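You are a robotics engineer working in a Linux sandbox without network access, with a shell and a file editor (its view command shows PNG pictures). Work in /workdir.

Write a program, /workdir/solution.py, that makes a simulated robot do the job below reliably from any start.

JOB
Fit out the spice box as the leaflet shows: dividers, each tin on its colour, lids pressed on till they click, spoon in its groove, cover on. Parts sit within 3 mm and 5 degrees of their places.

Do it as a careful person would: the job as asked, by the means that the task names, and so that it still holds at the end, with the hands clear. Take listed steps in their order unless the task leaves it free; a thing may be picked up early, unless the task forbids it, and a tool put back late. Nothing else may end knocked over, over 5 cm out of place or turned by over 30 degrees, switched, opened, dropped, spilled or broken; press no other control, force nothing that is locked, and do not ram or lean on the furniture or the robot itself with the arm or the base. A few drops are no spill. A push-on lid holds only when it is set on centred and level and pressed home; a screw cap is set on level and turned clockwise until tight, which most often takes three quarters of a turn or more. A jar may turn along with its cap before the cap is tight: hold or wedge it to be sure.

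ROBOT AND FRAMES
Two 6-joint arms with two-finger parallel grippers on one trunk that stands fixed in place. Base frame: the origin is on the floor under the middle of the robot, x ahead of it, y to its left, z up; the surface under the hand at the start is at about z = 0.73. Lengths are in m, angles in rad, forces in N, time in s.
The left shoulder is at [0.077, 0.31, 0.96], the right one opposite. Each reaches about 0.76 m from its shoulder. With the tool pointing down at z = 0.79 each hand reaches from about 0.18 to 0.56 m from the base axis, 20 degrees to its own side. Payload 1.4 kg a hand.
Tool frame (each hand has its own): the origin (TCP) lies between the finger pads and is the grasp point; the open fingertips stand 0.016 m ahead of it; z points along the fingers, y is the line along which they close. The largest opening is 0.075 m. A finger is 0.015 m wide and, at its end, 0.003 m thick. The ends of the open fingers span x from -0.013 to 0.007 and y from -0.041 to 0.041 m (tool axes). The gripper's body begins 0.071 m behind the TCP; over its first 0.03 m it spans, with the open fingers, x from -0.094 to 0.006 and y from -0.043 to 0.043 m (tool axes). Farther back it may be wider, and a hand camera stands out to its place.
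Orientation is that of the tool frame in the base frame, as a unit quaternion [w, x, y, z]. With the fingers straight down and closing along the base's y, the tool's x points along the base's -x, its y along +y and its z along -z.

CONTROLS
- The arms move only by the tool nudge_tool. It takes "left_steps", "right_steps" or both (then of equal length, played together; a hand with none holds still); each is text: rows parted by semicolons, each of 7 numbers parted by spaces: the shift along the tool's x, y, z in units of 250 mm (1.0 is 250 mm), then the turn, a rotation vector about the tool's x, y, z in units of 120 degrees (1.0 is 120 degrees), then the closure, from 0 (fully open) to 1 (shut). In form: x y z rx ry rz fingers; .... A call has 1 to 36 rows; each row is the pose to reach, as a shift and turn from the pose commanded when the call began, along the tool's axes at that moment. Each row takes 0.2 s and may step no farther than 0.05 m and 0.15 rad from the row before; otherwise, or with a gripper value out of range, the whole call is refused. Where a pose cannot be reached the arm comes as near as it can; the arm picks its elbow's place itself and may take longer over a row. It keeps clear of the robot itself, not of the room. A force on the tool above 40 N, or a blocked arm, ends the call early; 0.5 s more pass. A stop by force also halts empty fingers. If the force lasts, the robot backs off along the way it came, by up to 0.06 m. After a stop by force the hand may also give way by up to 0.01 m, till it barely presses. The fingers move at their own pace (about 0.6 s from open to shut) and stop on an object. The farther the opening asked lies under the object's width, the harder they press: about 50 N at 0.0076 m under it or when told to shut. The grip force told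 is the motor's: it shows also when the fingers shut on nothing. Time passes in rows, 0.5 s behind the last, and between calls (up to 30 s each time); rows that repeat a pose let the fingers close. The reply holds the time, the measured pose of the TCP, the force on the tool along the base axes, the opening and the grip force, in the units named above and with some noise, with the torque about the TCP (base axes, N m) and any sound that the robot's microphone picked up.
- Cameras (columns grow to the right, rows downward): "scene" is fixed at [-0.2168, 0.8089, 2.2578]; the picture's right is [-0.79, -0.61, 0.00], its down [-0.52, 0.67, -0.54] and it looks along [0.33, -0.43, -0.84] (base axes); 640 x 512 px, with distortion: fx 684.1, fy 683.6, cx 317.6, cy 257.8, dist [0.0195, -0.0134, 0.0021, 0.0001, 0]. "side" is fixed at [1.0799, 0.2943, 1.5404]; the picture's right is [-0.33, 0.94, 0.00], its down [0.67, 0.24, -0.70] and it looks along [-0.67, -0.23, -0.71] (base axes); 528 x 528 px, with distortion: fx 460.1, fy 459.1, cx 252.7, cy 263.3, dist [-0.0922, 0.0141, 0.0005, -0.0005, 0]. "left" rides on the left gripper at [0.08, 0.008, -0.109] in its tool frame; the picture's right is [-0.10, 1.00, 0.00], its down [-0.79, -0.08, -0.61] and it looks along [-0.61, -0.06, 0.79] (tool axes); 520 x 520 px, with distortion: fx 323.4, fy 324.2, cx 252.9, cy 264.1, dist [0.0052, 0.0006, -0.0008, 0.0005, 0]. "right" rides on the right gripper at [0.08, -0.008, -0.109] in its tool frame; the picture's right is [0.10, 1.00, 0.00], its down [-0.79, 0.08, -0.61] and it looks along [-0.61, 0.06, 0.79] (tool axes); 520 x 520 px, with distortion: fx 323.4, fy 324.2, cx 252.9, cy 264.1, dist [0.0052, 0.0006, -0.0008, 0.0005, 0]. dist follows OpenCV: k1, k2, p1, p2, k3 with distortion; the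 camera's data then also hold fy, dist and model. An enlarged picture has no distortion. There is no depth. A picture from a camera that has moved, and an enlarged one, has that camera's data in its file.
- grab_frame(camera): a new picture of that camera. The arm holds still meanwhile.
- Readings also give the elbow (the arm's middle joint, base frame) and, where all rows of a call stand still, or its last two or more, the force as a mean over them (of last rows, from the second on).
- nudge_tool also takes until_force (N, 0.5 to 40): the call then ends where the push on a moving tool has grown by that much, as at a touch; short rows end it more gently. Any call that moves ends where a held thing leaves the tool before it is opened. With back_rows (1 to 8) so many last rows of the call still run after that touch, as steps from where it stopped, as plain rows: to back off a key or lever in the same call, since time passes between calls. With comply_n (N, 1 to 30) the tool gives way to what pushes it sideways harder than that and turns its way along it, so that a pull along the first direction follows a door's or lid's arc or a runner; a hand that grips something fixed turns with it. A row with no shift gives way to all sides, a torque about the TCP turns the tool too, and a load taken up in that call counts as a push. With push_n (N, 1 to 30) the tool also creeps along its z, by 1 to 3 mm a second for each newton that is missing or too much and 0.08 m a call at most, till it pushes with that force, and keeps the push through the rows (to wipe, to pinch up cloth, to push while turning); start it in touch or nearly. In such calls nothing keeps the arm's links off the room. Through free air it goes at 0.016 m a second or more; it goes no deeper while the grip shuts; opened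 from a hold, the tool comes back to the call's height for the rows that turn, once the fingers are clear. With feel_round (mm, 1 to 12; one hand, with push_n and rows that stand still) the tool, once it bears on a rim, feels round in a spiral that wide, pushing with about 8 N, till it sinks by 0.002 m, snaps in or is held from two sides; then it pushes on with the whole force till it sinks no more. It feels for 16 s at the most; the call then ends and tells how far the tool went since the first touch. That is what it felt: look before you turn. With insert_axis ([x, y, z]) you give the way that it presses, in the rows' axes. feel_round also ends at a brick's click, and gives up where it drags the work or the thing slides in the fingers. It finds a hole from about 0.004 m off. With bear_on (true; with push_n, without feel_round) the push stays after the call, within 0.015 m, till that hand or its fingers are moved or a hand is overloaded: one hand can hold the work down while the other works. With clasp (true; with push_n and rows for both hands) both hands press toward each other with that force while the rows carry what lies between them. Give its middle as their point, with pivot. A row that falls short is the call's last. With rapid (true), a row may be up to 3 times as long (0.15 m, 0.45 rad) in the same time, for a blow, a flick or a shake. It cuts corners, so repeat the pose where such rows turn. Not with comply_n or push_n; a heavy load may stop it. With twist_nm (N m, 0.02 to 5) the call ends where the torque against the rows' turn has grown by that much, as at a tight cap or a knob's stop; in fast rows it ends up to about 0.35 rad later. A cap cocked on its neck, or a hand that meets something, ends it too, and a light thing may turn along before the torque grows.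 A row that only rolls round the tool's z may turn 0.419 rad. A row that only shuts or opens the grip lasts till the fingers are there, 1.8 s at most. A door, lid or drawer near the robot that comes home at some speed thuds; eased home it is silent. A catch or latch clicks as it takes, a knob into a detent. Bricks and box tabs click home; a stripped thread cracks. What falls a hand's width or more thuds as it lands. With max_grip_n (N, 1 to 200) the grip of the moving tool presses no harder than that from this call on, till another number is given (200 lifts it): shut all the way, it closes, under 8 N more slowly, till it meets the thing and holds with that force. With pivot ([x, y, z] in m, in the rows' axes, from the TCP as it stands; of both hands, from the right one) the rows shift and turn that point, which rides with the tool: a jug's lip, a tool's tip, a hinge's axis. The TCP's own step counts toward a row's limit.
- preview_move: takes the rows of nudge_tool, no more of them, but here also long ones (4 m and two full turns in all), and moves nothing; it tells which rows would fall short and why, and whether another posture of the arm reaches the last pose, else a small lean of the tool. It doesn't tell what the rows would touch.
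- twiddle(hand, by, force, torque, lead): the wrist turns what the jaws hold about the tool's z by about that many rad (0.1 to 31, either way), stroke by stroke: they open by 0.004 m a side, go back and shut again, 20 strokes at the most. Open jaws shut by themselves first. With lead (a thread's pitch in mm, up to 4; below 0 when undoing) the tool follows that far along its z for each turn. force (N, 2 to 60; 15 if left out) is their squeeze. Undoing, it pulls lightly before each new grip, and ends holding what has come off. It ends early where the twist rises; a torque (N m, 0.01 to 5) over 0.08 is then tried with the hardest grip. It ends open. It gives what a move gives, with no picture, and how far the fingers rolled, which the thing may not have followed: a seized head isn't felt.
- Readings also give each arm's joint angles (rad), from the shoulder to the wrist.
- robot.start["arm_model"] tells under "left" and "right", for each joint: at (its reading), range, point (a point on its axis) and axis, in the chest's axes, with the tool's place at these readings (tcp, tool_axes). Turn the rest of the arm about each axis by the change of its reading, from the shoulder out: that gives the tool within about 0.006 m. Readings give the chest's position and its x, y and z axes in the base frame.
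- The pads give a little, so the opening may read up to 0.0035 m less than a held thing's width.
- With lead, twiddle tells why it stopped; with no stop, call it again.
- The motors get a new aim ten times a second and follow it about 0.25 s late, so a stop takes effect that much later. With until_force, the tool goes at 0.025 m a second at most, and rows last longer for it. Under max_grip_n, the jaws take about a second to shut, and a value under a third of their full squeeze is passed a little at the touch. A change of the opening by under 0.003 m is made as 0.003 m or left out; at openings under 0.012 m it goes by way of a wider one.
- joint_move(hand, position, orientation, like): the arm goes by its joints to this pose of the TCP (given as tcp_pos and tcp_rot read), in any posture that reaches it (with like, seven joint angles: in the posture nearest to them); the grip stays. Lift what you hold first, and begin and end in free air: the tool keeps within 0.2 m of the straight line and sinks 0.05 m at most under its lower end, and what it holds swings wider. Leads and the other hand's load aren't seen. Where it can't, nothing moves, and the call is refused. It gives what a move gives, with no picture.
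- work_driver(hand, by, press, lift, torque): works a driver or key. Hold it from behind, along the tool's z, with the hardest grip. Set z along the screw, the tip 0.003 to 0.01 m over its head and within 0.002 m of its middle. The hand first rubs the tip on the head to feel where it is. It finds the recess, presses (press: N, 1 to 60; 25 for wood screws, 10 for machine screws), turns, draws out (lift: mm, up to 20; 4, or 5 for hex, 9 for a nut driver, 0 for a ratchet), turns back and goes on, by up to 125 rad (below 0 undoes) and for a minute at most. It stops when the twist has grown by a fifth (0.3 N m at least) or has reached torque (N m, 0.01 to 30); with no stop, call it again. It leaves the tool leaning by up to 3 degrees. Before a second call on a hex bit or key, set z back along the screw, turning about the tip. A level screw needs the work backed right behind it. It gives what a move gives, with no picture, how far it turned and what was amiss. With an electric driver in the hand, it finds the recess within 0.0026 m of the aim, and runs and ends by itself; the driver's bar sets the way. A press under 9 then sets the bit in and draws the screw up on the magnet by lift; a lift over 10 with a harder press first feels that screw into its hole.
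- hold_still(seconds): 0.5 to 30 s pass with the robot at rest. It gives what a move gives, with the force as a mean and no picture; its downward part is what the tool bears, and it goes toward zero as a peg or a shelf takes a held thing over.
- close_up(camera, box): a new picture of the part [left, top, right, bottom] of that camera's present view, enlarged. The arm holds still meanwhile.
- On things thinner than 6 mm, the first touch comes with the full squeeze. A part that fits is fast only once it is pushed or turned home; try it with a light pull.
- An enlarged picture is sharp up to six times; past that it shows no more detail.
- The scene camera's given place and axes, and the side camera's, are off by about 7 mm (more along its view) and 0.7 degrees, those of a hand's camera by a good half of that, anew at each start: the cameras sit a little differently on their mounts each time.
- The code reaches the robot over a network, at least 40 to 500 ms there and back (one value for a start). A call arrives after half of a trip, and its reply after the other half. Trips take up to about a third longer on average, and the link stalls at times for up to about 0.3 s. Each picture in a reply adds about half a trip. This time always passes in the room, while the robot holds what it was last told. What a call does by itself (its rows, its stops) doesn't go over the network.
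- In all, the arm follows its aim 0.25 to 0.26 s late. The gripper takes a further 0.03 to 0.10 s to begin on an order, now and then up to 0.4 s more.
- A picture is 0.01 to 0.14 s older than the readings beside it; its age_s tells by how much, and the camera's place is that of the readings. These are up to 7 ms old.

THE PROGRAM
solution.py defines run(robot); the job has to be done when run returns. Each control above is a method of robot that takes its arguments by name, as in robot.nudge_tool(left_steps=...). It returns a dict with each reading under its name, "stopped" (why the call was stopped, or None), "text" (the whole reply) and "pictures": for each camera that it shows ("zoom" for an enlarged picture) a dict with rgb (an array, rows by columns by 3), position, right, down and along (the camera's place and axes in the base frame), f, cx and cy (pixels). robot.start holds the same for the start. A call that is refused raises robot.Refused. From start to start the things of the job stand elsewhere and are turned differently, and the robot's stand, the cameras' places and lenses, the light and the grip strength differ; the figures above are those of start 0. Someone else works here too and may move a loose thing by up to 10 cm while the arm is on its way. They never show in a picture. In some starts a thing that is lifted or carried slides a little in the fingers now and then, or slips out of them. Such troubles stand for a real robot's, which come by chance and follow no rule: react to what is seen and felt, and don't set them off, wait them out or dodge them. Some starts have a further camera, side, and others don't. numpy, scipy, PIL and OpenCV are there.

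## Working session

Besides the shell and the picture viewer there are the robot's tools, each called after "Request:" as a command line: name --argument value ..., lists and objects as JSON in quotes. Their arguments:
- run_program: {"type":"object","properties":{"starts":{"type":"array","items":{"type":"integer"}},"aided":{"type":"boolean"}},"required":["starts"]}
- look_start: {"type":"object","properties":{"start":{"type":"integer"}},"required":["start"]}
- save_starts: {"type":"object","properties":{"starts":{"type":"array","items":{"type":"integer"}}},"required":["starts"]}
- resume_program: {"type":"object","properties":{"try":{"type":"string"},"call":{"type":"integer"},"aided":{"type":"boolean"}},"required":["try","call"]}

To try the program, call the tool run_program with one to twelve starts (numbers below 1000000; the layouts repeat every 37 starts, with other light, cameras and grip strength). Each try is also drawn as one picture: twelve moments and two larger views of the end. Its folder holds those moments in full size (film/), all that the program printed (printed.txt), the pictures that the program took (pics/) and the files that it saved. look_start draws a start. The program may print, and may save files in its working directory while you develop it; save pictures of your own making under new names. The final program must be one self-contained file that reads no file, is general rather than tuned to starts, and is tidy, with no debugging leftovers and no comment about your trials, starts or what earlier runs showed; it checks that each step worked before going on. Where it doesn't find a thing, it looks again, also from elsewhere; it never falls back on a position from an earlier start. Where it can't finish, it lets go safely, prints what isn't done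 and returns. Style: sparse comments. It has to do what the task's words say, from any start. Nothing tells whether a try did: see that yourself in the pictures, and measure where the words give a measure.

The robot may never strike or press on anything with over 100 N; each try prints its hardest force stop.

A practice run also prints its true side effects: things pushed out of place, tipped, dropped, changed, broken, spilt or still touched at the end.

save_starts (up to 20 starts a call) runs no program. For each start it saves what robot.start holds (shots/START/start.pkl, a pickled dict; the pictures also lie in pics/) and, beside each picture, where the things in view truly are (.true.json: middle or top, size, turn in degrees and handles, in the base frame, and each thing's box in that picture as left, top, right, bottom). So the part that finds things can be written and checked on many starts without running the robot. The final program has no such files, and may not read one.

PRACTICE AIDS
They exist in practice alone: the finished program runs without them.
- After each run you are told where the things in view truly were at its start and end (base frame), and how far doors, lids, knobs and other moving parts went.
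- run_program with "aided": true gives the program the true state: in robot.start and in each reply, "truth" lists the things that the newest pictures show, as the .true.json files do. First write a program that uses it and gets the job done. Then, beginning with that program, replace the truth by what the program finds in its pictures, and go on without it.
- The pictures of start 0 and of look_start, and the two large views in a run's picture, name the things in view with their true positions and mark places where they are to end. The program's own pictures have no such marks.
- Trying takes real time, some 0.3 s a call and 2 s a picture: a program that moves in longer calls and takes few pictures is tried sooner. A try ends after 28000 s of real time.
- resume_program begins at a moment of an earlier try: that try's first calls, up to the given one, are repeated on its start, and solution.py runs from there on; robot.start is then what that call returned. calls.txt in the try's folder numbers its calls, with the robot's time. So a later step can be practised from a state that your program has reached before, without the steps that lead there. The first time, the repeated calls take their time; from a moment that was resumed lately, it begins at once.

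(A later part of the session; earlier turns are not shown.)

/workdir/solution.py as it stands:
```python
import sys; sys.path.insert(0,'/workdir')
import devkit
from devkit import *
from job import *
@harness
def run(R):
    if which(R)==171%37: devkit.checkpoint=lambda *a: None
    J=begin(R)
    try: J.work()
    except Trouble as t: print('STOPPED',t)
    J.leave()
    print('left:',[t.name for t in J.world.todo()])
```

Request:
run_program --starts '[171,178,179,180,181,182,183,184,185,186,187,188]'

```text
start 171: the program ran to its end; ended at 1527 s after 826 calls; force stops 0; side effects: none; picture: runs/069_start171/film.png
truly, at the start (base frame, m): spice box middle [0.498, 0.08, 0.749], turned 88.0 degrees; long divider middle [0.434, 0.36, 0.749], turned -88.0 degrees; short divider middle [0.4, 0.359, 0.749], turned -88.0 degrees; short divider middle [0.366, 0.357, 0.749], turned -88.0 degrees; cardamom tin middle [0.351, -0.349, 0.751], turned -56.0 degrees; ginger tin middle [0.439, -0.205, 0.751], turned -7.0 degrees; cinnamon tin middle [0.368, -0.236, 0.751], turned 7.0 degrees; cloves tin middle [0.524, -0.265, 0.751], turned 50.0 degrees; pepper tin middle [0.493, -0.341, 0.751], turned 10.0 degrees; fennel tin middle [0.438, -0.083, 0.751], turned -87.0 degrees; steel spice spoon middle [0.362, -0.061, 0.733], turned -84.0 degrees; spice box cover middle [0.565, 0.368, 0.768], turned 89.0 degrees; tin lid middle [0.571, -0.071, 0.742], turned 18.0 degrees; tin lid middle [0.658, 0.043, 0.742], turned 86.0 degrees; tin lid middle [0.791, -0.277, 0.742], turned 33.0 degrees; tin lid middle [0.669, -0.027, 0.742], turned 91.0 degrees
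truly, at the end (base frame, m): spice box middle [0.498, 0.08, 0.749], turned 88.0 degrees; long divider middle [0.48, 0.081, 0.753], turned 88.0 degrees; short divider middle [0.481, 0.111, 0.753], turned 178.0 degrees; short divider middle [0.479, 0.051, 0.753], turned 178.0 degrees; cardamom tin middle [0.447, 0.022, 0.761], turned 4.0 degrees; ginger tin middle [0.45, 0.082, 0.761], turned 23.0 degrees; cinnamon tin middle [0.452, 0.142, 0.761], turned 32.0 degrees; cloves tin middle [0.507, 0.019, 0.761], turned 92.0 degrees; pepper tin middle [0.51, 0.08, 0.761], turned 62.0 degrees; fennel tin middle [0.512, 0.139, 0.761], turned -91.0 degrees; steel spice spoon middle [0.559, 0.078, 0.763], turned 89.0 degrees; spice box cover middle [0.499, 0.079, 0.798], turned 88.0 degrees; tin lid middle [0.45, 0.082, 0.787], turned 32.0 degrees; tin lid middle [0.452, 0.142, 0.787], turned 84.0 degrees; tin lid middle [0.507, 0.019, 0.787], turned 91.0 degrees; tin lid middle [0.512, 0.139, 0.787], turned -123.0 degrees
S@41 d0@81 d1@115 d2@165 t3@191 t4@215 t5@251 t6@302 t7@353 t8@378 l10@412 l9@447 l11@488 l12@550 l13@608 l14@730 s15@800 c16@824 left: []

start 178: the program ran to its end; ended at 1552 s after 781 calls; force stops 0; side effects: none; picture: runs/069_start178/film.png
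truly, at the start (base frame, m): spice box middle [0.477, 0.14, 0.749], turned -90.0 degrees; long divider middle [0.391, 0.381, 0.749], turned -81.0 degrees; short divider middle [0.357, 0.375, 0.749], turned -81.0 degrees; short divider middle [0.324, 0.37, 0.749], turned -81.0 degrees; cardamom tin middle [0.441, -0.122, 0.751], turned -88.0 degrees; ginger tin middle [0.268, 0.001, 0.751], turned 52.0 degrees; cinnamon tin middle [0.373, -0.219, 0.751], turned 156.0 degrees; cloves tin middle [0.59, -0.311, 0.751], turned -89.0 degrees; pepper tin middle [0.443, -0.299, 0.751], turned -164.0 degrees; fennel tin middle [0.396, -0.018, 0.751], turned -178.0 degrees; steel spice spoon middle [0.31, 0.229, 0.733], turned 148.0 degrees; spice box cover middle [0.53, 0.386, 0.768], turned -91.0 degrees; tin lid middle [0.325, -0.097, 0.742], turned 40.0 degrees; tin lid middle [0.689, -0.185, 0.742], turned 13.0 degrees; tin lid middle [0.489, -0.189, 0.742], turned -88.0 degrees; tin lid middle [0.569, -0.202, 0.742], turned 30.0 degrees
truly, at the end (base frame, m): spice box middle [0.477, 0.14, 0.749], turned -90.0 degrees; long divider middle [0.495, 0.14, 0.753], turned -90.0 degrees; short divider middle [0.495, 0.11, 0.753], turned 180.0 degrees; short divider middle [0.495, 0.17, 0.753], turned 180.0 degrees; cardamom tin middle [0.525, 0.201, 0.761], turned -88.0 degrees; ginger tin middle [0.526, 0.14, 0.761], turned 96.0 degrees; cinnamon tin middle [0.525, 0.08, 0.761], turned -178.0 degrees; cloves tin middle [0.465, 0.201, 0.761], turned -29.0 degrees; pepper tin middle [0.465, 0.139, 0.761], turned -61.0 degrees; fennel tin middle [0.464, 0.079, 0.761], turned -174.0 degrees; steel spice spoon middle [0.417, 0.14, 0.763], turned -90.0 degrees; spice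 box cover middle [0.476, 0.141, 0.798], turned 90.0 degrees; tin lid middle [0.465, 0.201, 0.787], turned 84.0 degrees; tin lid middle [0.526, 0.14, 0.787], turned -167.0 degrees; tin lid middle [0.525, 0.201, 0.787], turned -157.0 degrees; tin lid middle [0.525, 0.08, 0.787], turned 147.0 degrees
S@41 d0@68 d1@94 d2@121 t3@164 t4@248 t5@280 t6@312 t7@357 t8@402 l9@446 l10@498 l11@546 l12@585 l13@633 l14@685 s15@756 c16@779 left: []

start 179: the program ran to its end; ended at 1841 s after 921 calls; force stops 0; side effects: none; picture: runs/069_start179/film.png
truly, at the start (base frame, m): spice box middle [0.419, 0.202, 0.749], turned -177.0 degrees; long divider middle [0.274, 0.39, 0.749], turned -80.0 degrees; short divider middle [0.24, 0.385, 0.749], turned -80.0 degrees; short divider middle [0.207, 0.379, 0.749], turned -80.0 degrees; cardamom tin middle [0.424, -0.318, 0.751], turned 91.0 degrees; ginger tin middle [0.295, 0.041, 0.751], turned 112.0 degrees; cinnamon tin middle [0.367, -0.251, 0.751], turned -98.0 degrees; cloves tin middle [0.624, -0.221, 0.751], turned 178.0 degrees; pepper tin middle [0.274, -0.041, 0.751], turned -50.0 degrees; fennel tin middle [0.211, -0.144, 0.751], turned 164.0 degrees; steel spice spoon middle [0.266, 0.167, 0.733], turned -85.0 degrees; spice box cover middle [0.425, 0.443, 0.768], turned 84.0 degrees; tin lid middle [0.52, -0.221, 0.742], turned -69.0 degrees; tin lid middle [0.403, -0.016, 0.742], turned -132.0 degrees; tin lid middle [0.29, -0.136, 0.742], turned -120.0 degrees; tin lid middle [0.484, 0.018, 0.742], turned -101.0 degrees
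truly, at the end (base frame, m): spice box middle [0.419, 0.202, 0.749], turned -177.0 degrees; long divider middle [0.42, 0.184, 0.753], turned -177.0 degrees; short divider middle [0.39, 0.183, 0.753], turned 93.0 degrees; short divider middle [0.45, 0.186, 0.753], turned -87.0 degrees; cardamom tin middle [0.482, 0.159, 0.761], turned 142.0 degrees; ginger tin middle [0.422, 0.153, 0.761], turned 100.0 degrees; cinnamon tin middle [0.362, 0.151, 0.761], turned -65.0 degrees; cloves tin middle [0.478, 0.218, 0.761], turned 2.0 degrees; pepper tin middle [0.418, 0.215, 0.761], turned -49.0 degrees; fennel tin middle [0.358, 0.212, 0.761], turned 124.0 degrees; steel spice spoon middle [0.266, 0.167, 0.733], turned -85.0 degrees; spice box cover middle [0.425, 0.443, 0.768], turned 84.0 degrees; tin lid middle [0.358, 0.212, 0.787], turned -53.0 degrees; tin lid middle [0.418, 0.215, 0.787], turned -161.0 degrees; tin lid middle [0.422, 0.153, 0.787], turned -117.0 degrees; tin lid middle [0.478, 0.218, 0.787], turned -82.0 degrees
S@41 d0@80 d1@110 d2@142 t3@190 t4@234 t5@294 t6@351 t7@380 t8@464 l9@619 l10@654 l11@710 l12@745 l13@803 STOPPED the lid of the red tin could not be put in its place
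left: ['lid of the red tin', 'spoon', 'cover']

start 180: the program ran to its end; ended at 1420 s after 799 calls; force stops 0; side effects: none; picture: runs/069_start180/film.png
truly, at the start (base frame, m): spice box middle [0.508, 0.171, 0.749], turned 4.0 degrees; long divider middle [0.37, 0.404, 0.749], turned -92.0 degrees; short divider middle [0.336, 0.405, 0.749], turned -92.0 degrees; short divider middle [0.302, 0.405, 0.749], turned -92.0 degrees; cardamom tin middle [0.388, -0.111, 0.751], turned 45.0 degrees; ginger tin middle [0.416, -0.006, 0.751], turned -42.0 degrees; cinnamon tin middle [0.295, -0.051, 0.751], turned 93.0 degrees; cloves tin middle [0.422, -0.304, 0.751], turned -139.0 degrees; pepper tin middle [0.518, -0.048, 0.751], turned -84.0 degrees; fennel tin middle [0.329, 0.043, 0.751], turned -77.0 degrees; steel spice spoon middle [0.338, 0.247, 0.744], turned -138.0 degrees; spice box cover middle [0.534, 0.446, 0.768], turned 94.0 degrees; tin lid middle [0.529, -0.293, 0.742], turned -28.0 degrees; tin lid middle [0.725, -0.214, 0.742], turned 64.0 degrees; tin lid middle [0.338, -0.226, 0.742], turned -45.0 degrees; tin lid middle [0.595, -0.041, 0.742], turned -100.0 degrees
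truly, at the end (base frame, m): spice box middle [0.508, 0.171, 0.749], turned 4.0 degrees; long divider middle [0.507, 0.189, 0.753], turned -176.0 degrees; short divider middle [0.537, 0.192, 0.753], turned -86.0 degrees; short divider middle [0.478, 0.187, 0.753], turned 94.0 degrees; cardamom tin middle [0.445, 0.216, 0.761], turned 50.0 degrees; ginger tin middle [0.504, 0.22, 0.761], turned 54.0 degrees; cinnamon tin middle [0.564, 0.223, 0.761], turned 113.0 degrees; cloves tin middle [0.45, 0.155, 0.761], turned -91.0 degrees; pepper tin middle [0.508, 0.16, 0.761], turned -78.0 degrees; fennel tin middle [0.569, 0.165, 0.761], turned -76.0 degrees; steel spice spoon middle [0.513, 0.11, 0.763], turned 4.0 degrees; spice box cover middle [0.508, 0.17, 0.798], turned 4.0 degrees; tin lid middle [0.45, 0.155, 0.787], turned 36.0 degrees; tin lid middle [0.508, 0.16, 0.787], turned -110.0 degrees; tin lid middle [0.504, 0.22, 0.787], turned -74.0 degrees; tin lid middle [0.564, 0.223, 0.787], turned -51.0 degrees
S@41 d0@71 d1@100 d2@133 t3@177 t4@215 t5@240 t6@275 t7@300 t8@336 l9@403 l10@454 l11@499 l12@545 l13@620 l14@685 l12@708 s15@767 c16@797 left: []

start 181: the program ran to its end; ended at 1261 s after 713 calls; force stops 0; side effects: none; picture: runs/069_start181/film.png
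truly, at the start (base frame, m): spice box middle [0.409, 0.168, 0.749], turned 89.0 degrees; long divider middle [0.326, 0.378, 0.749], turned -91.0 degrees; short divider middle [0.292, 0.379, 0.749], turned -91.0 degrees; short divider middle [0.258, 0.379, 0.749], turned -91.0 degrees; cardamom tin middle [0.36, -0.098, 0.751], turned -146.0 degrees; ginger tin middle [0.317, -0.011, 0.751], turned 0.0 degrees; cinnamon tin middle [0.29, -0.212, 0.751], turned -168.0 degrees; cloves tin middle [0.254, -0.1, 0.751], turned 131.0 degrees; pepper tin middle [0.301, -0.31, 0.751], turned -100.0 degrees; fennel tin middle [0.422, -0.013, 0.751], turned 180.0 degrees; steel spice spoon middle [0.242, 0.203, 0.733], turned -76.0 degrees; spice box cover middle [0.481, 0.415, 0.768], turned 88.0 degrees; tin lid middle [0.378, -0.252, 0.742], turned 105.0 degrees; tin lid middle [0.514, -0.124, 0.742], turned -31.0 degrees; tin lid middle [0.483, -0.328, 0.742], turned -8.0 degrees; tin lid middle [0.502, 0.017, 0.742], turned -102.0 degrees
truly, at the end (base frame, m): spice box middle [0.409, 0.168, 0.749], turned 89.0 degrees; long divider middle [0.391, 0.168, 0.753], turned 89.0 degrees; short divider middle [0.392, 0.198, 0.753], turned 179.0 degrees; short divider middle [0.391, 0.138, 0.753], turned 179.0 degrees; cardamom tin middle [0.361, 0.11, 0.761], turned -131.0 degrees; ginger tin middle [0.362, 0.169, 0.761], turned 26.0 degrees; cinnamon tin middle [0.362, 0.229, 0.761], turned -123.0 degrees; cloves tin middle [0.42, 0.107, 0.761], turned 159.0 degrees; pepper tin middle [0.421, 0.167, 0.761], turned -40.0 degrees; fennel tin middle [0.423, 0.227, 0.761], turned -91.0 degrees; steel spice spoon middle [0.471, 0.167, 0.763], turned 89.0 degrees; spice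 box cover middle [0.41, 0.167, 0.798], turned 89.0 degrees; tin lid middle [0.361, 0.11, 0.787], turned 29.0 degrees; tin lid middle [0.423, 0.227, 0.787], turned 25.0 degrees; tin lid middle [0.362, 0.169, 0.787], turned 51.0 degrees; tin lid middle [0.362, 0.229, 0.787], turned 30.0 degrees
S@41 d0@74 d1@104 d2@133 t3@176 t4@216 t5@256 t6@294 t7@346 t8@373 l9@414 l10@452 l11@491 l12@567 l13@605 l14@657 s15@686 c16@711 left: []

start 182: the program ran to its end; ended at 1573 s after 799 calls; force stops 0; side effects: none; picture: runs/069_start182/film.png
truly, at the start (base frame, m): spice box middle [0.477, 0.09, 0.749], turned -90.0 degrees; long divider middle [0.398, 0.344, 0.749], turned -77.0 degrees; short divider middle [0.365, 0.336, 0.749], turned -77.0 degrees; short divider middle [0.332, 0.328, 0.749], turned -77.0 degrees; cardamom tin middle [0.441, -0.392, 0.751], turned -137.0 degrees; ginger tin middle [0.402, -0.114, 0.751], turned 28.0 degrees; cinnamon tin middle [0.331, -0.364, 0.751], turned -6.0 degrees; cloves tin middle [0.553, -0.41, 0.751], turned 116.0 degrees; pepper tin middle [0.32, -0.064, 0.751], turned 142.0 degrees; fennel tin middle [0.488, -0.117, 0.751], turned -33.0 degrees; steel spice spoon middle [0.317, 0.02, 0.737], turned 8.0 degrees; spice box cover middle [0.53, 0.368, 0.768], turned -89.0 degrees; tin lid middle [0.402, -0.205, 0.742], turned 75.0 degrees; tin lid middle [0.469, -0.302, 0.742], turned -142.0 degrees; tin lid middle [0.599, -0.246, 0.742], turned -5.0 degrees; tin lid middle [0.618, 0.028, 0.742], turned 0.0 degrees
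truly, at the end (base frame, m): spice box middle [0.477, 0.09, 0.749], turned -90.0 degrees; long divider middle [0.495, 0.09, 0.753], turned -90.0 degrees; short divider middle [0.495, 0.06, 0.753], turned 0.0 degrees; short divider middle [0.495, 0.12, 0.753], turned 0.0 degrees; cardamom tin middle [0.525, 0.148, 0.761], turned -90.0 degrees; ginger tin middle [0.525, 0.09, 0.761], turned 43.0 degrees; cloves tin middle [0.464, 0.149, 0.761], turned 178.0 degrees; pepper tin middle [0.464, 0.09, 0.761], turned -157.0 degrees; fennel tin middle [0.464, 0.029, 0.761], turned -18.0 degrees; steel spice spoon middle [0.416, 0.091, 0.763], turned -90.0 degrees; spice box cover middle [0.476, 0.091, 0.798], turned -90.0 degrees; tin lid middle [0.464, 0.029, 0.787], turned 104.0 degrees; tin lid middle [0.464, 0.09, 0.787], turned -97.0 degrees; tin lid middle [0.464, 0.149, 0.787], turned 100.0 degrees; tin lid middle [0.525, 0.09, 0.787], turned 15.0 degrees; tin lid middle [0.525, 0.148, 0.787], turned -111.0 degrees
S@41 d0@69 d1@103 d2@134 t3@161 t4@199 t5@253 t6@280 t7@315 t8@364 l10@399 l9@438 l11@479 l12@532 l13@596 l14@681 s15@773 c16@797 left: []

start 183: the program ran to its end; ended at 1537 s after 738 calls; force stops 0; side effects: none; picture: runs/069_start183/film.png
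truly, at the start (base frame, m): spice box middle [0.468, 0.082, 0.749], turned -80.0 degrees; long divider middle [0.34, 0.372, 0.749], turned -83.0 degrees; short divider middle [0.306, 0.368, 0.749], turned -83.0 degrees; short divider middle [0.272, 0.364, 0.749], turned -83.0 degrees; cardamom tin middle [0.449, -0.169, 0.751], turned 148.0 degrees; ginger tin middle [0.312, 0.225, 0.751], turned -116.0 degrees; cinnamon tin middle [0.292, -0.036, 0.751], turned -111.0 degrees; cloves tin middle [0.35, -0.295, 0.751], turned 107.0 degrees; pepper tin middle [0.358, -0.167, 0.751], turned 17.0 degrees; fennel tin middle [0.369, -0.075, 0.751], turned -82.0 degrees; steel spice spoon middle [0.266, 0.088, 0.738], turned -151.0 degrees; spice box cover middle [0.477, 0.383, 0.768], turned -90.0 degrees; tin lid middle [0.447, -0.083, 0.742], turned 96.0 degrees; tin lid middle [0.469, -0.251, 0.742], turned -169.0 degrees; tin lid middle [0.227, -0.346, 0.742], turned 53.0 degrees; tin lid middle [0.657, -0.235, 0.742], turned 121.0 degrees
truly, at the end (base frame, m): spice box middle [0.468, 0.082, 0.749], turned -80.0 degrees; long divider middle [0.486, 0.086, 0.753], turned 100.0 degrees; short divider middle [0.491, 0.056, 0.753], turned -170.0 degrees; short divider middle [0.481, 0.115, 0.753], turned -170.0 degrees; cardamom tin middle [0.505, 0.151, 0.761], turned -72.0 degrees; ginger tin middle [0.516, 0.09, 0.761], turned -105.0 degrees; cinnamon tin middle [0.527, 0.033, 0.761], turned -88.0 degrees; cloves tin middle [0.445, 0.14, 0.761], turned 117.0 degrees; pepper tin middle [0.456, 0.079, 0.761], turned 29.0 degrees; fennel tin middle [0.466, 0.021, 0.761], turned -76.0 degrees; steel spice spoon middle [0.408, 0.072, 0.763], turned -80.0 degrees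; spice box cover middle [0.467, 0.083, 0.798], turned 100.0 degrees; tin lid middle [0.505, 0.151, 0.787], turned 121.0 degrees; tin lid middle [0.466, 0.021, 0.787], turned -103.0 degrees; tin lid middle [0.516, 0.09, 0.787], turned -49.0 degrees; tin lid middle [0.527, 0.033, 0.787], turned -68.0 degrees
S@41 d0@68 d1@100 d2@127 t3@153 t4@176 t5@234 t6@260 t7@291 t8@346 l10@388 l9@435 l11@489 l12@533 l13@590 l14@656 s15@713 c16@736 left: []

start 184: the program ran to its end; ended at 1471 s after 786 calls; force stops 0; side effects: none; picture: runs/069_start184/film.png
truly, at the start (base frame, m): spice box middle [0.516, 0.166, 0.749], turned -4.0 degrees; long divider middle [0.387, 0.418, 0.749], turned -67.0 degrees; short divider middle [0.356, 0.404, 0.749], turned -67.0 degrees; short divider middle [0.325, 0.39, 0.749], turned -67.0 degrees; cardamom tin middle [0.333, 0.037, 0.751], turned 170.0 degrees; ginger tin middle [0.509, -0.164, 0.751], turned 177.0 degrees; cinnamon tin middle [0.384, -0.178, 0.751], turned 129.0 degrees; cloves tin middle [0.582, -0.134, 0.751], turned -75.0 degrees; pepper tin middle [0.469, -0.327, 0.751], turned -147.0 degrees; fennel tin middle [0.327, -0.089, 0.751], turned 5.0 degrees; steel spice spoon middle [0.383, 0.225, 0.733], turned -88.0 degrees; spice box cover middle [0.543, 0.439, 0.768], turned -90.0 degrees; tin lid middle [0.508, 0.016, 0.742], turned -125.0 degrees; tin lid middle [0.299, -0.172, 0.742], turned 34.0 degrees; tin lid middle [0.414, -0.086, 0.742], turned 28.0 degrees; tin lid middle [0.683, -0.228, 0.742], turned -96.0 degrees
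truly, at the end (base frame, m): spice box middle [0.489, 0.177, 0.749], turned 1.0 degrees; long divider middle [0.488, 0.195, 0.753], turned 1.0 degrees; short divider middle [0.518, 0.196, 0.753], turned 91.0 degrees; short divider middle [0.458, 0.194, 0.753], turned -89.0 degrees; cardamom tin middle [0.427, 0.224, 0.761], turned 169.0 degrees; ginger tin middle [0.488, 0.226, 0.761], turned -131.0 degrees; cinnamon tin middle [0.548, 0.225, 0.761], turned 147.0 degrees; cloves tin middle [0.428, 0.164, 0.761], turned -48.0 degrees; pepper tin middle [0.488, 0.164, 0.761], turned 32.0 degrees; fennel tin middle [0.549, 0.166, 0.761], turned 11.0 degrees; steel spice spoon middle [0.489, 0.114, 0.763], turned 1.0 degrees; spice box cover middle [0.488, 0.176, 0.798], turned -179.0 degrees; tin lid middle [0.488, 0.226, 0.787], turned -109.0 degrees; tin lid middle [0.488, 0.164, 0.787], turned -175.0 degrees; tin lid middle [0.427, 0.224, 0.787], turned 58.0 degrees; tin lid middle [0.548, 0.225, 0.787], turned -6.0 degrees
S@41 d0@97 d1@123 d2@150 t3@205 t4@258 t5@284 t6@325 t7@367 t8@405 l11@442 l9@494 l10@534 l12@593 l13@644 l14@691 s15@756 c16@784 left: []

start 185: the program ran to its end; ended at 1353 s after 851 calls; force stops 0; side effects: none; picture: runs/069_start185/film.png
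truly, at the start (base frame, m): spice box middle [0.515, 0.132, 0.749], turned -97.0 degrees; long divider middle [0.387, 0.411, 0.749], turned -75.0 degrees; short divider middle [0.355, 0.402, 0.749], turned -75.0 degrees; short divider middle [0.322, 0.393, 0.749], turned -75.0 degrees; cardamom tin middle [0.441, -0.034, 0.751], turned -157.0 degrees; ginger tin middle [0.277, -0.081, 0.751], turned -19.0 degrees; cinnamon tin middle [0.477, -0.177, 0.751], turned -102.0 degrees; cloves tin middle [0.352, -0.193, 0.751], turned 137.0 degrees; pepper tin middle [0.421, -0.284, 0.751], turned -115.0 degrees; fennel tin middle [0.362, -0.037, 0.751], turned 23.0 degrees; steel spice spoon middle [0.339, 0.245, 0.733], turned 124.0 degrees; spice box cover middle [0.528, 0.369, 0.768], turned -88.0 degrees; tin lid middle [0.555, -0.028, 0.742], turned 154.0 degrees; tin lid middle [0.39, -0.114, 0.742], turned -167.0 degrees; tin lid middle [0.335, -0.327, 0.742], turned -169.0 degrees; tin lid middle [0.687, -0.237, 0.742], turned -78.0 degrees
truly, at the end (base frame, m): spice box middle [0.515, 0.132, 0.749], turned -97.0 degrees; long divider middle [0.533, 0.13, 0.753], turned -97.0 degrees; short divider middle [0.529, 0.1, 0.753], turned 173.0 degrees; short divider middle [0.537, 0.16, 0.753], turned 173.0 degrees; cardamom tin middle [0.57, 0.185, 0.761], turned -162.0 degrees; ginger tin middle [0.563, 0.127, 0.761], turned 34.0 degrees; cinnamon tin middle [0.557, 0.066, 0.761], turned -77.0 degrees; cloves tin middle [0.51, 0.194, 0.761], turned 159.0 degrees; pepper tin middle [0.503, 0.133, 0.761], turned -31.0 degrees; fennel tin middle [0.496, 0.074, 0.761], turned 16.0 degrees; steel spice spoon middle [0.455, 0.14, 0.763], turned -97.0 degrees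; spice box cover middle [0.514, 0.133, 0.798], turned -97.0 degrees; tin lid middle [0.503, 0.133, 0.787], turned 162.0 degrees; tin lid middle [0.51, 0.194, 0.787], turned -129.0 degrees; tin lid middle [0.57, 0.185, 0.787], turned -92.0 degrees; tin lid middle [0.563, 0.127, 0.787], turned -10.0 degrees
S@41 d0@68 d1@96 d2@125 t3@174 t4@208 t5@251 t6@296 t7@334 t8@372 l9@429 l10@476 l11@519 l12@563 l13@632 l10@676 l14@732 s15@806 l9@825 c16@849 left: []

start 186: the program ran to its end; ended at 1270 s after 690 calls; force stops 0; side effects: none; picture: runs/069_start186/film.png
truly, at the start (base frame, m): spice box middle [0.448, 0.074, 0.749], turned -177.0 degrees; long divider middle [0.336, 0.344, 0.749], turned -87.0 degrees; short divider middle [0.302, 0.342, 0.749], turned -87.0 degrees; short divider middle [0.268, 0.34, 0.749], turned -87.0 degrees; cardamom tin middle [0.376, -0.207, 0.751], turned -11.0 degrees; ginger tin middle [0.472, -0.19, 0.751], turned 28.0 degrees; cinnamon tin middle [0.281, -0.232, 0.751], turned -40.0 degrees; cloves tin middle [0.364, -0.342, 0.751], turned -94.0 degrees; pepper tin middle [0.29, -0.15, 0.751], turned -70.0 degrees; fennel tin middle [0.368, -0.069, 0.751], turned -44.0 degrees; steel spice spoon middle [0.293, 0.036, 0.744], turned -90.0 degrees; spice box cover middle [0.465, 0.409, 0.768], turned -92.0 degrees; tin lid middle [0.462, -0.07, 0.742], turned -87.0 degrees; tin lid middle [0.266, -0.371, 0.742], turned -5.0 degrees; tin lid middle [0.457, -0.362, 0.742], turned -34.0 degrees; tin lid middle [0.534, -0.099, 0.742], turned -85.0 degrees
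truly, at the end (base frame, m): spice box middle [0.448, 0.074, 0.749], turned -177.0 degrees; long divider middle [0.448, 0.056, 0.753], turned -177.0 degrees; short divider middle [0.418, 0.055, 0.753], turned 93.0 degrees; short divider middle [0.478, 0.058, 0.753], turned 93.0 degrees; cardamom tin middle [0.509, 0.029, 0.761], turned 21.0 degrees; ginger tin middle [0.45, 0.025, 0.761], turned 60.0 degrees; cinnamon tin middle [0.391, 0.022, 0.761], turned -51.0 degrees; cloves tin middle [0.506, 0.089, 0.761], turned -31.0 degrees; pepper tin middle [0.446, 0.085, 0.761], turned -90.0 degrees; fennel tin middle [0.388, 0.082, 0.761], turned -41.0 degrees; steel spice spoon middle [0.444, 0.135, 0.763], turned -177.0 degrees; spice box cover middle [0.448, 0.075, 0.798], turned -177.0 degrees; tin lid middle [0.506, 0.089, 0.787], turned -67.0 degrees; tin lid middle [0.388, 0.082, 0.787], turned 180.0 degrees; tin lid middle [0.509, 0.029, 0.787], turned -82.0 degrees; tin lid middle [0.446, 0.085, 0.787], turned -40.0 degrees
S@41 d0@68 d1@98 d2@130 t3@165 t4@194 t5@229 t6@281 t7@317 t8@355 l10@406 l9@464 l11@504 l12@535 l13@566 l14@606 s15@665 c16@688 left: []

start 187: the program ran to its end; ended at 1113 s after 459 calls; force stops 0; side effects: none; picture: runs/069_start187/film.png
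truly, at the start (base frame, m): spice box middle [0.377, 0.14, 0.749], turned -90.0 degrees; long divider middle [0.359, 0.451, 0.749], turned -67.0 degrees; short divider middle [0.328, 0.438, 0.749], turned -67.0 degrees; short divider middle [0.297, 0.424, 0.749], turned -67.0 degrees; cardamom tin middle [0.573, -0.213, 0.751], turned 155.0 degrees; ginger tin middle [0.181, -0.108, 0.751], turned 129.0 degrees; cinnamon tin middle [0.191, 0.007, 0.751], turned 16.0 degrees; cloves tin middle [0.339, -0.122, 0.751], turned -8.0 degrees; pepper tin middle [0.242, -0.325, 0.751], turned -89.0 degrees; fennel tin middle [0.329, -0.216, 0.751], turned 3.0 degrees; steel spice spoon middle [0.227, 0.284, 0.733], turned 110.0 degrees; spice box cover middle [0.558, 0.491, 0.768], turned 90.0 degrees; tin lid middle [0.352, -0.047, 0.742], turned -109.0 degrees; tin lid middle [0.445, -0.109, 0.742], turned -142.0 degrees; tin lid middle [0.273, -0.037, 0.742], turned -107.0 degrees; tin lid middle [0.491, -0.015, 0.742], turned 30.0 degrees
truly, at the end (base frame, m): spice box middle [0.377, 0.14, 0.749], turned -90.0 degrees; long divider middle [0.395, 0.14, 0.753], turned 90.0 degrees; short divider middle [0.396, 0.11, 0.753], turned -180.0 degrees; short divider middle [0.396, 0.17, 0.753], turned 180.0 degrees; cardamom tin middle [0.425, 0.199, 0.761], turned -115.0 degrees; ginger tin middle [0.426, 0.14, 0.761], turned 172.0 degrees; cinnamon tin middle [0.426, 0.081, 0.761], turned -89.0 degrees; cloves tin middle [0.339, -0.122, 0.751], turned -8.0 degrees; pepper tin middle [0.195, -0.392, 0.751], turned -87.0 degrees; fennel tin middle [0.365, 0.08, 0.761], turned 33.0 degrees; steel spice spoon middle [0.227, 0.284, 0.733], turned 110.0 degrees;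 spice box cover middle [0.558, 0.491, 0.768], turned 90.0 degrees; tin lid middle [0.352, -0.047, 0.742], turned -109.0 degrees; tin lid middle [0.445, -0.109, 0.742], turned -142.0 degrees; tin lid middle [0.273, -0.037, 0.742], turned -107.0 degrees; tin lid middle [0.491, -0.015, 0.742], turned 30.0 degrees
S@41 d0@73 d1@102 d2@131 t3@249 t4@299 t5@337 t6@362 STOPPED the black tin could not be put in its place
left: ['black tin', 'purple tin', 'lid', 'lid', 'lid', 'lid', 'lid', 'lid', 'spoon', 'cover']

start 188: the program ran to its end; ended at 1307 s after 732 calls; force stops 0; side effects: none; picture: runs/069_start188/film.png
truly, at the start (base frame, m): spice box middle [0.477, 0.09, 0.749], turned -90.0 degrees; long divider middle [0.389, 0.352, 0.749], turned -81.0 degrees; short divider middle [0.356, 0.347, 0.749], turned -81.0 degrees; short divider middle [0.322, 0.342, 0.749], turned -81.0 degrees; cardamom tin middle [0.448, -0.384, 0.751], turned -5.0 degrees; ginger tin middle [0.326, -0.01, 0.751], turned -125.0 degrees; cinnamon tin middle [0.435, -0.19, 0.751], turned 177.0 degrees; cloves tin middle [0.312, -0.254, 0.751], turned -123.0 degrees; pepper tin middle [0.381, -0.107, 0.751], turned -37.0 degrees; fennel tin middle [0.463, -0.259, 0.751], turned 92.0 degrees; steel spice spoon middle [0.486, -0.057, 0.733], turned 163.0 degrees; spice box cover middle [0.551, 0.431, 0.768], turned -178.0 degrees; tin lid middle [0.338, -0.38, 0.742], turned -9.0 degrees; tin lid middle [0.54, -0.2, 0.742], turned -116.0 degrees; tin lid middle [0.532, -0.352, 0.742], turned -12.0 degrees; tin lid middle [0.599, -0.091, 0.742], turned -86.0 degrees
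truly, at the end (base frame, m): spice box middle [0.477, 0.09, 0.749], turned -90.0 degrees; long divider middle [0.496, 0.09, 0.753], turned 90.0 degrees; short divider middle [0.495, 0.06, 0.753], turned 0.0 degrees; short divider middle [0.495, 0.12, 0.753], turned 180.0 degrees; cardamom tin middle [0.525, 0.15, 0.761], turned -102.0 degrees; cinnamon tin middle [0.526, 0.029, 0.761], turned -153.0 degrees; cloves tin middle [0.464, 0.151, 0.761], turned -108.0 degrees; pepper tin middle [0.466, 0.09, 0.761], turned -7.0 degrees; fennel tin middle [0.465, 0.03, 0.761], turned 135.0 degrees; steel spice spoon middle [0.417, 0.091, 0.763], turned -90.0 degrees; spice box cover middle [0.477, 0.09, 0.798], turned 90.0 degrees; tin lid middle [0.465, 0.03, 0.787], turned 51.0 degrees; tin lid middle [0.526, 0.029, 0.787], turned -101.0 degrees; tin lid middle [0.466, 0.09, 0.787], turned 32.0 degrees; tin lid middle [0.525, 0.088, 0.787], turned 51.0 degrees; tin lid middle [0.464, 0.151, 0.787], turned -146.0 degrees
S@41 d0@71 d1@101 d2@127 t3@153 t4@203 t5@270 t6@304 t7@334 t8@379 l9@416 l10@447 l11@491 l12@543 l13@597 l14@665 s15@702 c16@730 left: []
```

```bash
cd /workdir && cp final.py solution.py; awk '/^black tin/{f=1} f' runs/069_start187/notes.txt | cut -c1-200 | head -90
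```

```text
black tin right final cost 1.01 lean 25 bend 2.48 0.99 t 654.8 call 362
 seen 0.20/25 -2.0 0.0 0.1 -0.0 0.0 -0.0 z 1.8 c 365
TROUBLE the black tin is not where it was c 365
   guess 0.70 0.46 gap 9 [ 191.4 -389.5    2.7] tilt 3 0.76/67 0.74/34
   guess 0.70 0.05 gap 8 [ 239.2 -318.3    1.3] tilt 3 0.09/10 0.06/6
   guess 0.70 0.00 gap 19 [ 240.1 -324.4   11.5] tilt 0 0.08/10 0.07/7
   guess 0.70 0.00 gap 4 [362.1 142.8  10. ] tilt 0 0.00/0 0.00/0
   guess 0.70 0.37 gap 13 [ 192.4 -388.4    5.4] tilt 1 0.76/67 0.30/14
   guess 0.67 0.00 gap 53 [ 189.6 -384.3   48.6] tilt 8 0.29/22 0.45/18
   guess 0.66 0.00 gap 48 [ 196.4 -400.2   68.4] tilt 72 0.28/31 0.24/24
   guess 0.66 0.00 gap 53 [ 190.  -402.5   78.3] tilt 94 0.30/32 0.27/13
   guess 0.66 0.00 gap 59 [ 186.4 -397.1   81.6] tilt 81 0.47/47 0.17/16
   guess 0.66 0.00 gap 30 [ 199.9 -393.8   37.7] tilt 36 0.32/32 0.47/32
 find black tin 0 2 0.54 0.46 False c 370
TROUBLE the black tin is out of reach c 370
   guess 0.70 0.50 gap 7 [ 193.6 -391.9    0.2] tilt 2 0.83/76 0.76/77
   guess 0.70 0.51 gap 7 [ 193.6 -391.9    0.2] tilt 2 0.85/78 0.76/77
   guess 0.70 0.51 gap 7 [ 193.6 -391.9    0.2] tilt 1 0.86/79 0.76/77
   guess 0.70 0.00 gap 4 [362.1 142.8  10. ] tilt 0 0.00/0 0.00/0
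   guess 0.72 0.00 gap 78 [ 199.4 -363.9   74.4] tilt 10 0.32/24 0.25/15
   guess 0.70 0.00 gap 63 [ 200.4 -381.2   56.9] tilt 3 0.53/40 0.27/19
   guess 0.69 0.00 gap 86 [ 204.  -363.3   80.1] tilt 3 0.37/28 0.32/19
   guess 0.68 0.50 gap 7 [ 193.7 -391.9    0.1] tilt 2 0.85/78 0.77/79
   guess 0.67 0.00 gap 60 [ 201.7 -380.6   63.6] tilt 26 0.50/29 0.40/10
   guess 0.66 0.00 gap 28 [ 194.4 -372.1   37.5] tilt 41 0.39/43 0.47/37
 find black tin 0 2 0.60 0.51 False c 374
TROUBLE the black tin is out of reach c 374
   guess 0.70 0.50 gap 8 [ 194.5 -390.1    1.8] tilt 2 0.84/74 0.74/77
   guess 0.70 0.50 gap 8 [ 194.5 -390.1    1.8] tilt 2 0.84/74 0.73/76
   guess 0.70 0.50 gap 8 [ 194.5 -390.1    1.8] tilt 2 0.84/74 0.73/76
   guess 0.70 0.00 gap 4 [362.1 142.8  10. ] tilt 0 0.00/0 0.00/0
   guess 0.73 0.00 gap 57 [ 197.2 -375.5   53.5] tilt 9 0.51/35 0.25/14
   guess 0.72 0.50 gap 8 [ 194.4 -390.1    1.8] tilt 2 0.82/71 0.73/75
   guess 0.71 0.00 gap 53 [ 185.8 -368.3   51.4] tilt 13 0.54/39 0.20/11
   guess 0.69 0.00 gap 47 [ 187.9 -376.3   42.8] tilt 8 0.51/36 0.22/14
   guess 0.68 0.38 gap 14 [ 193.7 -386.4    6.7] tilt 2 0.40/34 0.79/82
   guess 0.64 0.00 gap 36 [ 196.1 -394.4   37.6] tilt 21 0.42/52 0.31/32
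 find black tin 0 2 0.55 0.50 False c 378
TROUBLE the black tin is out of reach c 378
   guess 0.70 0.49 gap 13 [ 193.9 -389.     5.9] tilt 1 0.83/72 0.73/72
   guess 0.70 0.49 gap 13 [ 193.8 -389.     5.9] tilt 0 0.84/73 0.73/72
   guess 0.70 0.50 gap 13 [ 194.  -389.     5.9] tilt 1 0.85/75 0.73/72
   guess 0.70 0.00 gap 4 [362.1 142.8  10. ] tilt 0 0.00/0 0.00/0
   guess 0.73 0.00 gap 71 [ 199.8 -374.1   69.8] tilt 14 0.34/24 0.17/8
   guess 0.72 0.00 gap 68 [ 204.3 -356.    68. ] tilt 18 0.48/39 0.21/10
   guess 0.71 0.00 gap 63 [ 198.9 -375.3   61.3] tilt 13 0.33/23 0.22/13
   guess 0.69 0.00 gap 56 [ 191.  -360.5   55.2] tilt 17 0.57/42 0.27/15
   guess 0.68 0.49 gap 13 [ 193.7 -389.     5.9] tilt 0 0.84/72 0.76/75
   guess 0.67 0.00 gap 46 [ 192.7 -390.9   45.1] tilt 16 0.41/26 0.22/13
 find black tin 0 2 0.56 0.50 False c 382
TROUBLE the black tin is out of reach c 382
   guess 0.70 0.52 gap 9 [ 194.  -390.5    2.3] tilt 1 0.84/78 0.79/79
   guess 0.70 0.50 gap 10 [ 193.6 -390.4    3. ] tilt 1 0.82/75 0.77/77
   guess 0.70 0.51 gap 10 [ 192.4 -390.     3. ] tilt 1 0.83/77 0.78/78
   guess 0.70 0.00 gap 4 [362.1 142.8  10. ] tilt 0 0.00/0 0.00/0
   guess 0.72 0.00 gap 78 [ 200.3 -365.2   74.3] tilt 8 0.33/25 0.35/22
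   guess 0.69 0.00 gap 82 [ 200.9 -363.9   77. ] tilt 7 0.37/28 0.30/18
   guess 0.68 0.00 gap 65 [ 195.3 -377.1   61.2] tilt 10 0.42/30 0.43/29
   guess 0.68 0.50 gap 10 [ 193.9 -390.5    2.6] tilt 1 0.84/77 0.78/80
   guess 0.68 0.00 gap 57 [ 202.7 -375.6   58. ] tilt 19 0.32/21 0.33/17
   guess 0.67 0.50 gap 10 [ 192.1 -390.1    2.8] tilt 2 0.86/78 0.79/80
 find black tin 0 2 0.55 0.52 False c 386
TROUBLE the black tin is out of reach c 386
   guess 0.70 0.50 gap 14 [ 194.7 -388.7    6.4] tilt 1 0.89/77 0.72/71
   guess 0.70 0.50 gap 14 [ 194.7 -388.7    6.4] tilt 1 0.89/77 0.72/71
   guess 0.70 0.50 gap 14 [ 194.7 -388.6    6.4] tilt 1 0.89/77 0.72/71
   guess 0.70 0.00 gap 4 [362.1 142.8  10. ] tilt 0 0.00/0 0.00/0
   guess 0.74 0.00 gap 79 [ 205.6 -357.5   77.7] tilt 14 0.34/27 0.28/12
   guess 0.73 0.00 gap 71 [ 199.2 -375.    66.1] tilt 5 0.32/25 0.21/12
   guess 0.69 0.00 gap 65 [ 199.  -375.    62.1] tilt 11 0.43/30 0.26/15
   guess 0.68 0.00 gap 76 [ 208.8 -371.5   73.1] tilt 11 0.30/26 0.27/16
   guess 0.68 0.49 gap 13 [ 194.6 -388.7    6.2] tilt 1 0.86/75 0.74/73
   guess 0.67 0.00 gap 19 [ 194.3 -386.6   13.6] tilt 4 0.75/60 0.64/61
 find black tin 0 2 0.56 0.50 True c 390
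TROUBLE the black tin is out of reach c 390
   guess 0.70 0.51 gap 9 [ 194.5 -391.2    1.7] tilt 2 0.83/78 0.78/78
   guess 0.70 0.51 gap 8 [ 194.5 -391.2    1.4] tilt 2 0.83/78 0.78/78
   guess 0.70 0.52 gap 9 [ 194.4 -391.1    1.7] tilt 2 0.84/78 0.80/80
   guess 0.70 0.00 gap 4 [362.1 142.8  10. ] tilt 0 0.00/0 0.00/0
   guess 0.71 0.00 gap 73 [ 198.  -367.1   69.9] tilt 11 0.35/26 0.34/21
   guess 0.70 0.53 gap 9 [ 194.3 -391.1    1.6] tilt 1 0.85/80 0.81/82
   guess 0.70 0.00 gap 91 [ 205.9 -360.6   84.4] tilt 2 0.28/21 0.28/17
   guess 0.69 0.50 gap 8 [ 194.5 -391.1    1.8] tilt 2 0.84/77 0.76/76
   guess 0.69 0.00 gap 62 [ 191.9 -376.    60.9] tilt 15 0.34/24 0.23/15
   guess 0.68 0.00 gap 43 [ 200.9 -383.    47.5] tilt 28 0.43/51 0.25/23
 find black tin 0 2 0.57 0.53 False c 394
TROUBLE the black tin is out of reach c 394
   guess 0.70 0.47 gap 14 [ 194.3 -388.4    6.9] tilt 1 0.76/65 0.72/72
   guess 0.70 0.47 gap 14 [ 194.4 -388.4    7. ] tilt 1 0.74/64 0.75/74
   guess 0.70 0.47 gap 14 [ 194.4 -388.4    7. ] tilt 1 0.76/65 0.75/74
```

```bash
cd /workdir && grep -n '^lid\|TROUBLE\|^spoon\| find' runs/069_start179/notes.txt | cut -c1-170 | tail -110
```

```text
152:TROUBLE the right hand has lost its hold c 391
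161: find purple tin 0 2 0.00 0.00 False c 397
163: find purple tin 1 4 0.49 0.49 False c 403
171:TROUBLE the right hand has lost its hold c 411
183: find purple tin 0 2 0.51 0.48 False c 417
205:lid of the purple tin left final cost 0.50 lean 15 bend 0.75 1.32 t 868.1 call 464
225:lid of the red tin right final cost 1.03 lean 25 bend 2.47 0.96 t 948.4 call 510
230:TROUBLE the fingers do not get to the lid of the red tin c 517
231:lid of the red tin right final cost 1.14 lean 25 bend 2.37 0.96 t 971.1 call 518
238:TROUBLE the right hand has lost its hold c 528
246: find lid of the red tin 0 2 0.00 0.00 False c 534
254: find lid of the red tin 1 4 0.00 0.00 False c 540
261: find lid of the red tin 2 6 0.00 0.00 False c 544
268: find lid of the red tin 3 8 0.00 0.00 False c 548
275: find lid of the red tin 4 10 0.00 0.00 False c 552
283: find lid of the red tin 5 12 0.34 0.34 False c 557
284:TROUBLE the lid of the red tin is out of reach c 557
285:lid of the yellow tin right relay cost 0.06 lean 0 bend 1.90 1.23 t 1069.5 call 557
291:lid of the yellow tin left final cost 0.12 lean 0 bend 1.24 1.14 t 1112.4 call 567
311:lid of the black tin left final cost 0.22 lean 5 bend 0.84 1.40 t 1192.9 call 619
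329:lid of the green tin left final cost 0.98 lean 25 bend 0.75 1.47 t 1254.2 call 654
347:lid of the green tin left inside cost 0.41 lean 10 bend 1.05 1.05 t 1320.3 call 694
357:lid of the purple tin left inside cost 0.31 lean 10 bend 1.19 1.19 t 1339.3 call 710
371:lid of the blue tin right relay cost 0.11 lean 5 bend 0.91 1.32 t 1377.5 call 745
377:lid of the blue tin left final cost 0.09 lean 0 bend 1.24 1.60 t 1413.6 call 757
405: find lid of the red tin 0 2 0.00 0.00 False c 808
414: find lid of the red tin 1 4 0.00 0.00 False c 812
423: find lid of the red tin 2 6 0.00 0.00 False c 816
433: find lid of the red tin 3 8 0.22 0.00 False c 820
443: find lid of the red tin 4 10 0.22 0.00 False c 824
453: find lid of the red tin 5 12 0.22 0.00 False c 829
463: find lid of the red tin 6 14 0.22 0.00 False c 833
473: find lid of the red tin 7 16 0.23 0.00 False c 837
483: find lid of the red tin 8 18 0.23 0.00 False c 841
484:TROUBLE the lid of the red tin was not found c 841
493: find lid of the red tin 0 2 0.00 0.00 False c 847
502: find lid of the red tin 1 4 0.00 0.00 False c 851
511: find lid of the red tin 2 6 0.00 0.00 False c 855
520: find lid of the red tin 3 8 0.00 0.00 False c 859
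529: find lid of the red tin 4 10 0.00 0.00 False c 863
538: find lid of the red tin 5 12 0.00 0.00 False c 868
547: find lid of the red tin 6 14 0.00 0.00 False c 872
556: find lid of the red tin 7 16 0.00 0.00 False c 876
565: find lid of the red tin 8 18 0.00 0.00 False c 880
566:TROUBLE the lid of the red tin was not found c 880
575: find lid of the red tin 0 2 0.00 0.00 False c 886
584: find lid of the red tin 1 4 0.00 0.00 False c 890
593: find lid of the red tin 2 6 0.00 0.00 False c 894
602: find lid of the red tin 3 8 0.00 0.00 False c 898
611: find lid of the red tin 4 10 0.00 0.00 False c 902
621: find lid of the red tin 5 12 0.22 0.00 False c 907
631: find lid of the red tin 6 14 0.22 0.00 False c 911
641: find lid of the red tin 7 16 0.22 0.00 False c 915
651: find lid of the red tin 8 18 0.22 0.00 False c 919
652:TROUBLE the lid of the red tin was not found c 919
```

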